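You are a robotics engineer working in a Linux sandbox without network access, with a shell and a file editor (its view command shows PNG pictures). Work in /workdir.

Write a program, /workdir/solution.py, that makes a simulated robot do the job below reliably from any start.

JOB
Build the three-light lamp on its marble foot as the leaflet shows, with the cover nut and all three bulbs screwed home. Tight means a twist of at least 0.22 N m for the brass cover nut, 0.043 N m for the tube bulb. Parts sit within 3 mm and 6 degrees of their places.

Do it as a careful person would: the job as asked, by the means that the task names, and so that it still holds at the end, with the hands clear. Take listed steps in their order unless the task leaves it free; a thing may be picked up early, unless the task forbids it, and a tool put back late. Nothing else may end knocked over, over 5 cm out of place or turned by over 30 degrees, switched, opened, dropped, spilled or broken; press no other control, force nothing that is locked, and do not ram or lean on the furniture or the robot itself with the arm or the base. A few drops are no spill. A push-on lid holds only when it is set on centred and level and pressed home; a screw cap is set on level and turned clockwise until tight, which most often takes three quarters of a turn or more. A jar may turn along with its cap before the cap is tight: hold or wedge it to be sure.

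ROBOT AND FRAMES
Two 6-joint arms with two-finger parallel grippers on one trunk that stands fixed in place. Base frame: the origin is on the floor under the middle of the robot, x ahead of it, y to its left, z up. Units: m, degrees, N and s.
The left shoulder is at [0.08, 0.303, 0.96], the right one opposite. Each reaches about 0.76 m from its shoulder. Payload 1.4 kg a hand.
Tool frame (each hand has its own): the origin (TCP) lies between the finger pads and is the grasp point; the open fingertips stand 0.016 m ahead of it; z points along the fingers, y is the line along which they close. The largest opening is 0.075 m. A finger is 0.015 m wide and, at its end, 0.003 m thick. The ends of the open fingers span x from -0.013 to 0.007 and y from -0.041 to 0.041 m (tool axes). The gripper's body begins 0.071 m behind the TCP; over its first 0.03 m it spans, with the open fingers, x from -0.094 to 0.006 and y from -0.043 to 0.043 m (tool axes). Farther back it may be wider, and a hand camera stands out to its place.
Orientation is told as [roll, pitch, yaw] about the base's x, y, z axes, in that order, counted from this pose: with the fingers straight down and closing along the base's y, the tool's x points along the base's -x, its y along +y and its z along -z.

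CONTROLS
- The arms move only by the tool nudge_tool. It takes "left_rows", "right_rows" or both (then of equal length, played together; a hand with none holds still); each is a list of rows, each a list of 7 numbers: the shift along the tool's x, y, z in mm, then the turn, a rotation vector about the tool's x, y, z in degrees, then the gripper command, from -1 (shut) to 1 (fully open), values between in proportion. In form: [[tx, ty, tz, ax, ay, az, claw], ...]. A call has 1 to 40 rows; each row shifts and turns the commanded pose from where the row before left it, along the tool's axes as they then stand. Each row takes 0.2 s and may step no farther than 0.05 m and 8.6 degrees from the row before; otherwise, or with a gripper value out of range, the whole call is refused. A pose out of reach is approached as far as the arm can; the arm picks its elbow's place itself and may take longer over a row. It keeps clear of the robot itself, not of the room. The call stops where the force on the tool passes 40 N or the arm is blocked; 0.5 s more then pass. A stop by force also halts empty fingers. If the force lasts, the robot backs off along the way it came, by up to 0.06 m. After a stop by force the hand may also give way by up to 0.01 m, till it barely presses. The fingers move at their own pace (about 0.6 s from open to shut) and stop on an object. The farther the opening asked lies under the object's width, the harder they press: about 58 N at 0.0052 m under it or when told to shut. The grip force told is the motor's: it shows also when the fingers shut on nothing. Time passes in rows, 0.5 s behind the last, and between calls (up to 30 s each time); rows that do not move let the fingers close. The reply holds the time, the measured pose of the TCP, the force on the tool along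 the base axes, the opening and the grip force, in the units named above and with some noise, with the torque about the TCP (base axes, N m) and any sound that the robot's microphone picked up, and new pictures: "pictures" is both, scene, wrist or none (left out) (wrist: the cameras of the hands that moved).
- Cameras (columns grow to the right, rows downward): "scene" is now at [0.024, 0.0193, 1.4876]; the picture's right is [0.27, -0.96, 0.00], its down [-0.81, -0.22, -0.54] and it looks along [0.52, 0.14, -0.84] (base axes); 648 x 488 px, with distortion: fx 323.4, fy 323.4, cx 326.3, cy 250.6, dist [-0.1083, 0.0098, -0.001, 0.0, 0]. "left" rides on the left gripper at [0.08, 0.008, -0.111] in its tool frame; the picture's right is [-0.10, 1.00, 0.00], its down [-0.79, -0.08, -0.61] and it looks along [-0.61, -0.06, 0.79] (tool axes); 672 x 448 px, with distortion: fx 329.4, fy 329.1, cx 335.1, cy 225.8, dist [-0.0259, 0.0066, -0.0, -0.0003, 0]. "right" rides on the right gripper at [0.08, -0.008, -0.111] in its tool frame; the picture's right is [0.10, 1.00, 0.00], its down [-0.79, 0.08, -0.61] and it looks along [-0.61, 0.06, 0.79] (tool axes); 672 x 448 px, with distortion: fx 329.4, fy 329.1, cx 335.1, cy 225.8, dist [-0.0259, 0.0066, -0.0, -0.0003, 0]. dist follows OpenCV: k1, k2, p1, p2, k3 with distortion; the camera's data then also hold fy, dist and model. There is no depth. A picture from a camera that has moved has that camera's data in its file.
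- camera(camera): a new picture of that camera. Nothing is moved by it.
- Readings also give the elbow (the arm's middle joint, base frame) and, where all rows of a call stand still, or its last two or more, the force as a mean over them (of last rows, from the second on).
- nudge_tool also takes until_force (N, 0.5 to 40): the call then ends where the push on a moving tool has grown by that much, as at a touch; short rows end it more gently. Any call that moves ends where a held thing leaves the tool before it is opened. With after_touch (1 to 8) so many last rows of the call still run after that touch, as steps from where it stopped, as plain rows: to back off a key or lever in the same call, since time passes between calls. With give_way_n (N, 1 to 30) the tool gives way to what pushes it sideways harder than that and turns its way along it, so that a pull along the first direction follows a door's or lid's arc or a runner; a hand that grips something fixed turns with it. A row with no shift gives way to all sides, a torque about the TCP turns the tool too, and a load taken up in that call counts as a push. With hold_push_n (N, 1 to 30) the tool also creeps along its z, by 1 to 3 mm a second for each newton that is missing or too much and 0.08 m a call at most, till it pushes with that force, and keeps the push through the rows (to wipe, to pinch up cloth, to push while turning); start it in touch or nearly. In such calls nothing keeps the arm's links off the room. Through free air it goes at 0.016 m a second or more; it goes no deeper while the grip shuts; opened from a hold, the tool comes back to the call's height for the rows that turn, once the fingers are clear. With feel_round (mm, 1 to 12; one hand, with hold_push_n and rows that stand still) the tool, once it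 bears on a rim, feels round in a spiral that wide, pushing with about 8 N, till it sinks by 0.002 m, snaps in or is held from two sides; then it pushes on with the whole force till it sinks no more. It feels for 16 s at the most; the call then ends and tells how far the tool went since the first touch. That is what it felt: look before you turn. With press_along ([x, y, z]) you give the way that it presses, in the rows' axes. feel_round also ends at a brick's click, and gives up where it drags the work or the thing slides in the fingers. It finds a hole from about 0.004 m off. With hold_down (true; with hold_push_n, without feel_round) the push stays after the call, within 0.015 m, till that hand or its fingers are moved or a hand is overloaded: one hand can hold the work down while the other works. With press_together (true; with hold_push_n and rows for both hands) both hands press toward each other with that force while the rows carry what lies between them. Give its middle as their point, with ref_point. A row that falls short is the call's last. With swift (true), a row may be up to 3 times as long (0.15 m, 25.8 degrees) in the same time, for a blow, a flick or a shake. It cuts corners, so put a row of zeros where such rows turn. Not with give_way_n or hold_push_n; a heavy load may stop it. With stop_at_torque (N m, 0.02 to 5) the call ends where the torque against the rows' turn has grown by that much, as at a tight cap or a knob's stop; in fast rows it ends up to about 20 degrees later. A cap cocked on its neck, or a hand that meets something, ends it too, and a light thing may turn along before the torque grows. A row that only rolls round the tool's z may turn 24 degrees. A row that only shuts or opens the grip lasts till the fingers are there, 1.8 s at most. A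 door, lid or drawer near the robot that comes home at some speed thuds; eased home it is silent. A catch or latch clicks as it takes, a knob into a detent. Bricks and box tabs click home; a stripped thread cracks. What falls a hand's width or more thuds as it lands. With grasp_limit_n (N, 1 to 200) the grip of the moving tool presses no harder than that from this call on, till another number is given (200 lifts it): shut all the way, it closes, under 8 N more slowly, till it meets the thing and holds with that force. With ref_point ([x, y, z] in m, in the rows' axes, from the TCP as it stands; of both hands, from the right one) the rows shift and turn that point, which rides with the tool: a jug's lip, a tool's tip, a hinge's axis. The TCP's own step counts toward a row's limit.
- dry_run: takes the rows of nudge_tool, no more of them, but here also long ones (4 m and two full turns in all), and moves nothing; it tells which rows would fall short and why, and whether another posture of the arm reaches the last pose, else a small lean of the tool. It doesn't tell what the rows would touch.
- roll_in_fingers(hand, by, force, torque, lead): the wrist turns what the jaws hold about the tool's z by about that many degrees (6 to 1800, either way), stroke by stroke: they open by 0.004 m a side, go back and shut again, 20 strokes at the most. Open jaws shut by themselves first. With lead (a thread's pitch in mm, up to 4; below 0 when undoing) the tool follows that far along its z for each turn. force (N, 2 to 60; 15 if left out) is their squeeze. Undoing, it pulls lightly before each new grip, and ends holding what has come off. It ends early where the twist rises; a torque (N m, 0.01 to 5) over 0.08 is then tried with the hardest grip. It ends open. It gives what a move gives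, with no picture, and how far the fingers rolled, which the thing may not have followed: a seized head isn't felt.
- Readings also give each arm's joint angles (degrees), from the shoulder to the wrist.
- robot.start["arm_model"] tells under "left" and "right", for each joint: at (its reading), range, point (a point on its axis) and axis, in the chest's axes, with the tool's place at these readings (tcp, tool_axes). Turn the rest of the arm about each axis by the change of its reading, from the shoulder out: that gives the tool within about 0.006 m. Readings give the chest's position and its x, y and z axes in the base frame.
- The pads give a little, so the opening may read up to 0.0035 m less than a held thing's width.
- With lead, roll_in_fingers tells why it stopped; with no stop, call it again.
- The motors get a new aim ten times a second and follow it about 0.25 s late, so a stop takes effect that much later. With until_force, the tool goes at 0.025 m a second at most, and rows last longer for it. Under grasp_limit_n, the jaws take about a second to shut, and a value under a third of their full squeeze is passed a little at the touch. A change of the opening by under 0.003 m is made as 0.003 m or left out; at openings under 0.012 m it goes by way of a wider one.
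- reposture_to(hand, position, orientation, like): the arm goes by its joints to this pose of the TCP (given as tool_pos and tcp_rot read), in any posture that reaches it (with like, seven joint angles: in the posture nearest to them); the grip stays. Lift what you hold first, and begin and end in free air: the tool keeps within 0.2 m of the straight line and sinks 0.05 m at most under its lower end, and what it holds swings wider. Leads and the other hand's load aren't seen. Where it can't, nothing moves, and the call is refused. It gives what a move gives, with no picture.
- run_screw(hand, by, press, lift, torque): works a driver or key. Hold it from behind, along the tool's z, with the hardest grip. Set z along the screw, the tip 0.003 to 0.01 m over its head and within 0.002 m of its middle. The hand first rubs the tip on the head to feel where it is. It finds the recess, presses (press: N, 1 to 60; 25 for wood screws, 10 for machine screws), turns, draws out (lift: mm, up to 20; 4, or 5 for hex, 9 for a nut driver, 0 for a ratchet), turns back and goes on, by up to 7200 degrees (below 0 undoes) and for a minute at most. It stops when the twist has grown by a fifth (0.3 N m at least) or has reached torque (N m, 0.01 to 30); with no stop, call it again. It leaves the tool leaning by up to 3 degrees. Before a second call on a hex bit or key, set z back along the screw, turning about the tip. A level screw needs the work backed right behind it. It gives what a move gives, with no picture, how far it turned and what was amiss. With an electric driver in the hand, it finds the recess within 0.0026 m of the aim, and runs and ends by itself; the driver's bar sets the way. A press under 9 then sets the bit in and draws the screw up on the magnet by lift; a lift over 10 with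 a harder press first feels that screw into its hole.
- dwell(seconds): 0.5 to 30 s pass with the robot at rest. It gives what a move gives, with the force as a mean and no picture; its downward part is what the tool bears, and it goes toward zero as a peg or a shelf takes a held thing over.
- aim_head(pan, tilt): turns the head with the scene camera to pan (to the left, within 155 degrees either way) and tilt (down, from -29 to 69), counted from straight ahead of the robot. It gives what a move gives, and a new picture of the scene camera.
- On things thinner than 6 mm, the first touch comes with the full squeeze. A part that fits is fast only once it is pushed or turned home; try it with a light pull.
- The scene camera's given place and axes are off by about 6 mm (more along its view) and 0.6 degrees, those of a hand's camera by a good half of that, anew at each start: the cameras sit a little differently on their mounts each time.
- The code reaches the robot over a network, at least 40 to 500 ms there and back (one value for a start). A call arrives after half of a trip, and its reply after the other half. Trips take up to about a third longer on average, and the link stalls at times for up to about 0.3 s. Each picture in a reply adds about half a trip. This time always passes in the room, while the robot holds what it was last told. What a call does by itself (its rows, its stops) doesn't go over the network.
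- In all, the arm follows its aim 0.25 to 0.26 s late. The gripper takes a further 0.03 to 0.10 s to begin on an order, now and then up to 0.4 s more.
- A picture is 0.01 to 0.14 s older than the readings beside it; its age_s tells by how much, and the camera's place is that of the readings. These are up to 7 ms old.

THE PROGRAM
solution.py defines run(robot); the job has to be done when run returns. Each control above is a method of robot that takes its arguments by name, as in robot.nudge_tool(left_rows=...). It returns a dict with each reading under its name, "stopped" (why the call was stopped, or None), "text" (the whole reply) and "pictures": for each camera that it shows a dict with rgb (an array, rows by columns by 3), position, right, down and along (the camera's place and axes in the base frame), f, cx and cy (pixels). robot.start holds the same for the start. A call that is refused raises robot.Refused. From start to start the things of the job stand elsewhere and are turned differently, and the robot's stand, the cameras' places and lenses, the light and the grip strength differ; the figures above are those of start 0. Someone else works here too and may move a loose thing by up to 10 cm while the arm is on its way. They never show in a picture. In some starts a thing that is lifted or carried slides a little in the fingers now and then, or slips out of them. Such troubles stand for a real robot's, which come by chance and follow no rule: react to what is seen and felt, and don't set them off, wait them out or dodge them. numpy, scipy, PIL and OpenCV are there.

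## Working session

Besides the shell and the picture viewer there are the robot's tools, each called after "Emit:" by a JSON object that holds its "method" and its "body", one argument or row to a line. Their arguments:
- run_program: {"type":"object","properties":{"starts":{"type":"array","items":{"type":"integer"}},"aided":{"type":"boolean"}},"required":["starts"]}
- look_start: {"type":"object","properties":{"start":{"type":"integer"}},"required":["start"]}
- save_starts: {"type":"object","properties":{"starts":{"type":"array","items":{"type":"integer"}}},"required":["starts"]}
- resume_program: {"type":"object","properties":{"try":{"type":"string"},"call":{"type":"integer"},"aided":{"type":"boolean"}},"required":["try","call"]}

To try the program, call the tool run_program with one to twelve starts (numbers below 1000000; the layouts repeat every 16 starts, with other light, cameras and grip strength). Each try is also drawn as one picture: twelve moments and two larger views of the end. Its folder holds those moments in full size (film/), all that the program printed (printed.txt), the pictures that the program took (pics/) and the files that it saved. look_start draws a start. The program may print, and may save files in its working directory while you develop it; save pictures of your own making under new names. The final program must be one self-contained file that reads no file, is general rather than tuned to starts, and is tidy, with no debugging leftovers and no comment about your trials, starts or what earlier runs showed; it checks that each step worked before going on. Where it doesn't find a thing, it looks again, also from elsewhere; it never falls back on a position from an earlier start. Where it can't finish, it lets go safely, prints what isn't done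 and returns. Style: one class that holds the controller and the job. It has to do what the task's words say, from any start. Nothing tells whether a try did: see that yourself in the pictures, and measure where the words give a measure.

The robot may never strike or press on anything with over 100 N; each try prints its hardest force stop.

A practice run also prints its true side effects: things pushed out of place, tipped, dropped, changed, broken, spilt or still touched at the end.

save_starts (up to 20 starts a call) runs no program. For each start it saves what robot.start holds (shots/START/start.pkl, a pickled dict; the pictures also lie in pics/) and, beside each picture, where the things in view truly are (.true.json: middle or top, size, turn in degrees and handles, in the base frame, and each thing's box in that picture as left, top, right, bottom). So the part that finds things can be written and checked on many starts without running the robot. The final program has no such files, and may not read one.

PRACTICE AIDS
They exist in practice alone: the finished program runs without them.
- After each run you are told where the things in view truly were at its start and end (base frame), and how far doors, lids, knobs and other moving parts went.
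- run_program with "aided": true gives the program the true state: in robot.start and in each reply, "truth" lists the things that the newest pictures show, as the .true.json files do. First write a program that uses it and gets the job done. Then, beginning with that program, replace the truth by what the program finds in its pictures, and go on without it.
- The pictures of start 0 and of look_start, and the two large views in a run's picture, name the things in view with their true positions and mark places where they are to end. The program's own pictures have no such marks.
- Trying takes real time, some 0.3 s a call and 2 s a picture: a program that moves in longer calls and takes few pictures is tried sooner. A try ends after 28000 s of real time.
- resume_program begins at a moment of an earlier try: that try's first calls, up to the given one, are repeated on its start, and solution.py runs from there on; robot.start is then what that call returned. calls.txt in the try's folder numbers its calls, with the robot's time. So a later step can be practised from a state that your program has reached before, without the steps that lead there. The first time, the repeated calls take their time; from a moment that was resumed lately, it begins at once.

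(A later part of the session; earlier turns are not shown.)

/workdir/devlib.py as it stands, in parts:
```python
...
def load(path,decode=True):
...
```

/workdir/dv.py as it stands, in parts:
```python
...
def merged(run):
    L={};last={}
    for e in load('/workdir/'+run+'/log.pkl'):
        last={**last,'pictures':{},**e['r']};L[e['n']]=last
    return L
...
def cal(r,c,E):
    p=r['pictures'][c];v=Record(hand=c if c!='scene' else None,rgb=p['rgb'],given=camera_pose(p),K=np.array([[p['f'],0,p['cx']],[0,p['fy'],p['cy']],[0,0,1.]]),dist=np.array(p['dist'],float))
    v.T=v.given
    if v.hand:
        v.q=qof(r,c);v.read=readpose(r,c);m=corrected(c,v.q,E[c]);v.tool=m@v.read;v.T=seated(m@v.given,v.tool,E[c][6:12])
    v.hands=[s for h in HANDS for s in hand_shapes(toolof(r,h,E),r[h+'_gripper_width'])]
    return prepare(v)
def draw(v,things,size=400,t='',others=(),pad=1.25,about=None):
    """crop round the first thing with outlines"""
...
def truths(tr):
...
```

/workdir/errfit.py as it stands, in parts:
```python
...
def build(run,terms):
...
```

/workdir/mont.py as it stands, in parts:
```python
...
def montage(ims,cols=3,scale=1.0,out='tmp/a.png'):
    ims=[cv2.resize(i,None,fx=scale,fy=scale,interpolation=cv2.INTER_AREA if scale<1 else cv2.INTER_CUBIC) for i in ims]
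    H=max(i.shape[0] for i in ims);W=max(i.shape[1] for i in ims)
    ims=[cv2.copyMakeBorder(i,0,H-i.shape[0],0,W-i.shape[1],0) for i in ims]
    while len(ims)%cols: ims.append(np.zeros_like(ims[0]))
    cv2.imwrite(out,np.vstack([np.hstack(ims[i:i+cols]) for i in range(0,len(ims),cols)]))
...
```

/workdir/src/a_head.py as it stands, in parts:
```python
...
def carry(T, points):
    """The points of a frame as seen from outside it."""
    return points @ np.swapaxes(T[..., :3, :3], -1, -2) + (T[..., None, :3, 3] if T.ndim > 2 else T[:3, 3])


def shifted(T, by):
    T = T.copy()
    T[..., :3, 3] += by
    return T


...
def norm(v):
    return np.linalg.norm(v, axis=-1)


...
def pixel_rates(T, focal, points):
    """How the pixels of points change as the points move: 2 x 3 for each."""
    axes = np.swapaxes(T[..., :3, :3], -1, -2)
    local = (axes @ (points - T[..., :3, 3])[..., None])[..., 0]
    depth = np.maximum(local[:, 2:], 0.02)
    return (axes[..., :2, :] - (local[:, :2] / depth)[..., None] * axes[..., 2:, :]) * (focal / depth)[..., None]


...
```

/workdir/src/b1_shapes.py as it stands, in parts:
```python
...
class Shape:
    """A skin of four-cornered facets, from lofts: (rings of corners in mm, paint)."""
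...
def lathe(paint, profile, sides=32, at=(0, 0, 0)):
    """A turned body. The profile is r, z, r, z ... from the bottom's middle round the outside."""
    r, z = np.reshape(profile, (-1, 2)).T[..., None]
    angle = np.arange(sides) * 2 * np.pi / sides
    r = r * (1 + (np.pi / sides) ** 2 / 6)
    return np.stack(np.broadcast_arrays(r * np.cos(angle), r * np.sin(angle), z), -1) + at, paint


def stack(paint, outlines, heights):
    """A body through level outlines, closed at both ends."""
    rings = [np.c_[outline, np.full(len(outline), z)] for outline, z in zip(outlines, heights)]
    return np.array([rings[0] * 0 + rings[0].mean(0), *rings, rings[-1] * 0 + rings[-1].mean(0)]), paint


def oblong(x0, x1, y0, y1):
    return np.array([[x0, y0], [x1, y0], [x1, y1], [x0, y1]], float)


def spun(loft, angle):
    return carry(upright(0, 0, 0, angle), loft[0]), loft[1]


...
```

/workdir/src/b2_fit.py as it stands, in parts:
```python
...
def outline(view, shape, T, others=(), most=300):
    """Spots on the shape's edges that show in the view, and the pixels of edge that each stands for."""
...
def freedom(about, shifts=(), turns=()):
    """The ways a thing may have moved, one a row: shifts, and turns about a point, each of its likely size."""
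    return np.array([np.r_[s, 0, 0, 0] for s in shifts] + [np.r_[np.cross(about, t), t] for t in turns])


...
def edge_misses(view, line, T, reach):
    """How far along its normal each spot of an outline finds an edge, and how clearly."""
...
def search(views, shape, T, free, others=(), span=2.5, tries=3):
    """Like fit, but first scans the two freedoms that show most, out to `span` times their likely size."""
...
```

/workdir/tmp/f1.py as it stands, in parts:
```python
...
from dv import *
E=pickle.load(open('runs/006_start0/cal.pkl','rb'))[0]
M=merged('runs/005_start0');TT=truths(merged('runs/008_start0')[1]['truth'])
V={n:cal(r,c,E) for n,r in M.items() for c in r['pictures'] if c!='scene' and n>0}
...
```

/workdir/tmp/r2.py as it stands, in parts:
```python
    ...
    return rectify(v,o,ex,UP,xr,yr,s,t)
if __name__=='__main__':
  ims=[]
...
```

View /workdir/tmp/a.png

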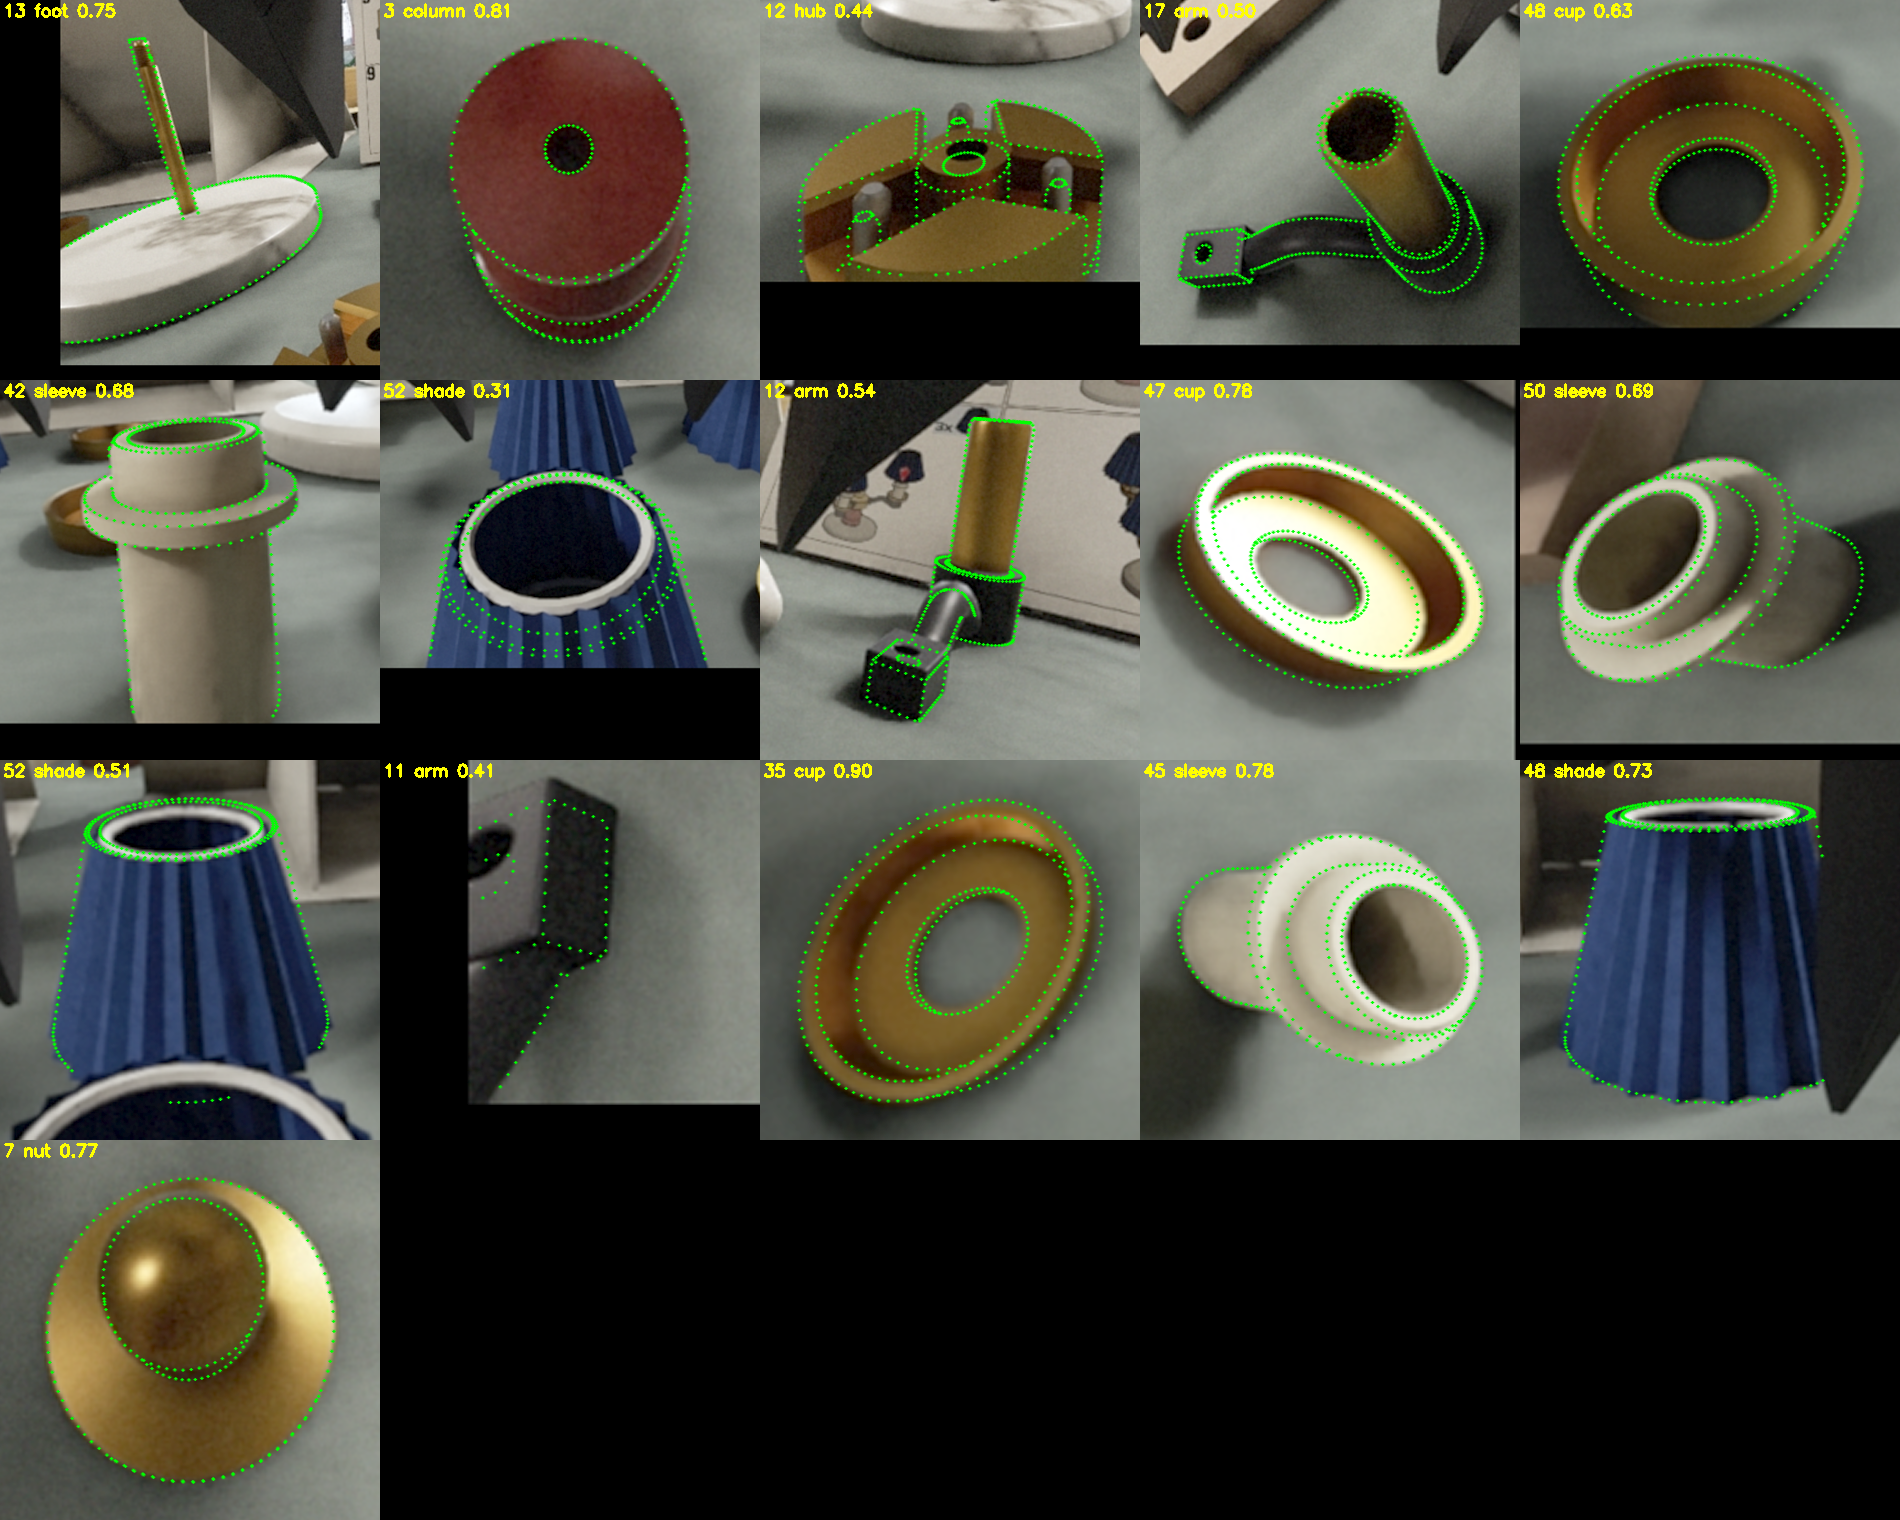

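```bash
cd /workdir && cat > dims.py <<'E'
from dv import *
def refine(build,P,obs,fixed=(),iters=10,sd=2.0,name=''):
    """obs: list of [view,T,free,others]"""
    P=dict(P);P0=dict(P);keys=[k for k in P if k not in fixed]
    for it in range(iters):
        S=build(**P);D=[(build(**{**P,k:P[k]+.02}).corners-S.corners)/.02 for k in keys]
        e=S.edges;dS=np.array([d[e[:,0]]*(1-S.share[:,None])+d[e[:,1]]*S.share[:,None] for d in D])
        H=np.eye(len(keys))/sd**2;g=-np.array([P[k]-P0[k] for k in keys])/sd**2;fs=[]
        reach=max(1.0,3*.8**it)
        for o in obs:
            v,T,free,oth=o[:4]
            f=search([v],S,T,free,oth) if it in(0,3) else fit([v],S,T,free,oth,o[4].amounts,reach=max(reach,1.5))
            o[4:]=[f];fs.append(f)
            if f.share<.3: continue
            l=outline(v,S,f.T,oth,600);pts=carry(f.T,l.points);r=(l.normals[:,None]@pixel_rates(v.T,v.K[0,0],pts))[:,0]
            Jn=np.c_[r,np.cross(pts,r)]@free.T;Jp=np.einsum('kni,ni->nk',dS[:,l.spots]@f.T[:3,:3].T,r)
            m,c=edge_misses(v,l,f.T,reach);w=.5*l.weights*c/(1+(1.6*m/reach)**2)**2
            A=np.linalg.inv(np.eye(len(free))+Jn.T@(w[:,None]*Jn));B=Jp.T@(w[:,None]*Jn)
            H+=Jp.T@(w[:,None]*Jp)-B@A@B.T;g+=Jp.T@(w*m)-B@A@(Jn.T@(w*m)-f.amounts)
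        d=np.linalg.solve(H,g)
        for k,x in zip(keys,np.clip(d*1.3,-1,1)): P[k]+=x
    s=np.sqrt(np.linalg.inv(H).diagonal())
    print(name,len(obs),'share',np.round(np.percentile([f.share for f in fs],[10,50,90]),2),' '.join(f'{k}={P[k]:.2f}'+('?' if s[i]>.25 else '') for i,k in enumerate(keys)))
    return P,build(**P)
def hub(rim,floor,top,slot,flare,boss,pin,pin_top,boss_top,bore,pr,ch):
    def sector(half):
        angle = np.linspace(np.arcsin(half / rim), 120 * DEG - np.arcsin(half / rim), 9)
        return np.vstack([(half / np.sqrt(3), half), rim * np.c_[np.cos(angle), np.sin(angle)]])
    third = [stack(BRASS, [sector(slot), sector(slot), sector(flare)], [floor, top - ch, top]),
             lathe(STEEL, [pr, floor, pr, pin_top - 2.5, 1.3, pin_top, 0, pin_top], 12, (pin, 0, 0))]
    third[0] = third[0][0][1:], BRASS
    plate = lathe(BRASS, [0, 0, rim, 0, rim, floor + 0.01, boss, floor, boss, boss_top, bore, boss_top, bore, 0], 36)
    return Shape(plate, *[spun(loft, k * 120 * DEG) for loft in third for k in range(3)])
def arm(base,seat,tube,inner,outer,half,high,eye,neck,rise,low,bore,hole,top):
    x = np.linspace(outer, 1 - base, 11)
    z = low + rise * np.sin(np.linspace(0, np.pi, 11)) ** 1.5
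    slope = np.arctan(np.gradient(z, x))[:, None]
    c, s = neck * np.cos(np.arange(12) * 30 * DEG), neck * np.sin(np.arange(12) * 30 * DEG)
    bow = np.stack(np.broadcast_arrays(x[:, None] - s * np.sin(slope), c, z[:, None] + s * np.cos(slope)), -1)
    return Shape(lathe(BLACK, [0, 0, base, 0, base, seat, tube, seat]),
                 lathe(BRASS, [tube+.05, seat, tube, seat + 0.01, tube, top-1.5, tube - 1.2, top,bore, top, bore, 60]),
                 stack(BLACK, [oblong(inner, outer, -half, half)] * 2, [0, high]), (bow, BLACK),
                 lathe(BLACK, [hole, high, hole, high + 0.1, 0, high + 0.1], 12, (eye, 0, 0)))
B={
'foot':(lambda R,h1,r2,h2,rod,tip,hs,H:Shape(lathe(WHITE,[0,0,R,0,R,h1,r2,h2,0,h2],48),lathe(BRASS,[rod,h2,rod,hs,tip,hs+.5,tip,H,0,H],16),spacing=3),dict(R=68,h1=13,r2=63,h2=18,rod=3.75,tip=3.3,hs=108,H=118),['H']),
'column':(lambda a,az,b,bz,c,d,e,f,g,gz,h,hz,bore,H:Shape(lathe(RED,[0,0,a,0,a,az,b,bz,c,17,d,25,e,30,f,38,g,gz,h,hz,h,H,bore,H,bore,40])),dict(a=24,az=4,b=15,bz=10,c=20,d=23,e=22,f=18,g=12,gz=46,h=20,hz=53,bore=4,H=58),['H']),
'hub':(hub,dict(rim=28.5,floor=6,top=18,slot=7.4,flare=9.3,boss=9,pin=20,pin_top=21.5,boss_top=20.5,bore=4,pr=2.5,ch=2.5),[]),
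'arm':(arm,dict(base=14.5,seat=24,tube=10,inner=-84.5,outer=-63,half=7,high=13,eye=-76,neck=5,rise=12.5,low=6.5,bore=7.7,hole=3,top=80),['top']),
'nut':(lambda R,h1,s,h2,b,bz,H:Shape(lathe(BRASS,[0,0,R,0,R,h1,s,h2,s,bz-7]+[x for a in np.array([-12,10,30,50,70,90])*DEG for x in (b*np.cos(a),bz+(H-bz)*np.sin(a))])),dict(R=27,h1=2,s=11.8,h2=8,b=13.5,bz=28.5,H=42),['R']),
'cup':(lambda hole,a,R,H,i,j,fl:Shape(lathe(BRASS,[hole,0,a,0,R,H,i,H,j,fl,hole,fl,hole,0,12,0])),dict(hole=10.7,a=23,R=25.5,H=11,i=22.5,j=20.5,fl=3),['R']),
'sleeve':(lambda r,f1,f2,R,r2,c,r3,bore,H:Shape(lathe(WHITE,[0,0,r,0,r,f1,R,f1,R,f2,r2,f2,r2,c,r3,H,bore,H,bore,20])),dict(r=14,f1=37,f2=40.5,R=19,r2=14,c=48.5,r3=13,bore=10.5,H=50),['H']),
'shade':(lambda R,r,o,i,H,h:Shape(lathe(BLUE,[R-1.5,0,R,0,r,h,i+1,h],40),lathe(WHITE,[o,h-1,o,H,i,H,i,60],40),spacing=3),dict(R=47.5,r=28.5,o=27,i=24,H=70,h=69),['H']),
'bulb':(lambda t,tz,c,cz,s,R,z1,z2,r3,z3,r4,z4:Shape(lathe(STEEL,[0,0,t,0,c,tz,c,cz,0,cz],24),lathe(WHITE,[0,cz,s,cz,R,z1,R,z2,r3,z3,r4,z4,0,z4+.3],24)),dict(t=4.5,tz=3,c=7,cz=15,s=9,R=12,z1=22,z2=45,r3=9.5,z3=52,r4=4.5,z4=56),[]),
}
if __name__=='__main__':
    E=pickle.load(open('runs/006_start0/cal.pkl','rb'))[0];OFF=(-.010,.002,-.002)
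    M=merged('runs/005_start0');L=merged('runs/008_start0');TT=truths(L[1]['truth'])
    V={n:cal(r,c,E) for n,r in M.items() for c in r['pictures'] if c!='scene' and n>0}
    ims=[]
    for kind in sys.argv[1:]:
        obs=[]
        for k,T,t in TT:
            if k!=kind: continue
            T=shifted(T,OFF);oth=[(SHAPES[a],shifted(b,OFF)) for a,b,c in TT if c is not t]
            for n,v in V.items():
                if outline(v,SHAPES[k],T,oth).weights.sum()>200 and norm(v.T[:3,3]-T[:3,3])<.3+.1*(k=='foot'): obs.append([v,T,freedom(T[:3,3],np.eye(3)*2.5*MM,np.diag([.2,.2,2])*DEG),oth])
        for n,c,k in ((8,'left','column'),(10,'left','column'),(34,'left','arm'),(36,'left','arm'),(38,'left','arm'),(65,'right','sleeve'),(67,'right','sleeve'),(78,'right','cup'),(80,'right','cup'),(91,'right','shade'),(93,'right','shade')):
            if k==kind:
                T=shifted(max([T for a,T,t in truths(L[n]['truth']) if a==k],key=lambda T:T[2,3]),(-.007,0,-.003));obs.append([cal(L[n],c,E),T,freedom(T[:3,3],np.eye(3)*2.5*MM,np.eye(3)*1.5*DEG),[]])
        P,S=refine(*B[kind][:2],obs,B[kind][2],name=kind)
        obs.sort(key=lambda o:-o[4].length)
        ims+=[draw(o[0],[(S,o[4].T)],380,f'{kind} {o[4].share:.2f}',o[3]) for o in obs[:5]]
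    montage(ims,5)
E
python dims.py foot column hub arm; cp tmp/a.png tmp/b.png; python dims.py nut cup sleeve shade
```

```text
foot 19 share [0.79 0.85 0.95] R=67.88 h1=13.69 r2=61.42? h2=17.92? rod=3.53 tip=3.62 hs=108.07?
column 7 share [0.74 0.83 0.91] a=24.02 az=4.67 b=15.17 bz=9.91 c=20.50 d=22.83 e=21.37 f=17.34? g=12.37? gz=46.11 h=20.62 hz=53.06 bore=4.19
hub 9 share [0.63 0.71 0.75] rim=29.10 floor=5.71 top=16.05 slot=8.57 flare=9.68 boss=9.08 pin=19.72 pin_top=20.02 boss_top=19.06 bore=4.03 pr=2.99 ch=3.12?
arm 20 share [0.63 0.69 0.75] base=14.36 seat=25.00 tube=9.68 inner=-83.13 outer=-60.02 half=7.57 high=13.85 eye=-74.68 neck=5.82 rise=12.20 low=7.00 bore=7.45 hole=3.13
nut 5 share [0.79 0.85 0.87] h1=2.08 s=12.03 h2=6.34 b=14.16 bz=26.11? H=41.93?
cup 23 share [0.69 0.86 0.91] hole=10.06 a=22.99 H=10.58 i=22.91 j=20.92 fl=2.59
sleeve 18 share [0.67 0.78 0.87] r=13.46 f1=37.08 f2=40.08 R=18.94 r2=13.38 c=48.20 r3=12.18 bore=9.86
shade 13 share [0.57 0.7  0.78] R=48.31 r=27.85 o=26.71 i=23.68 h=69.18
```

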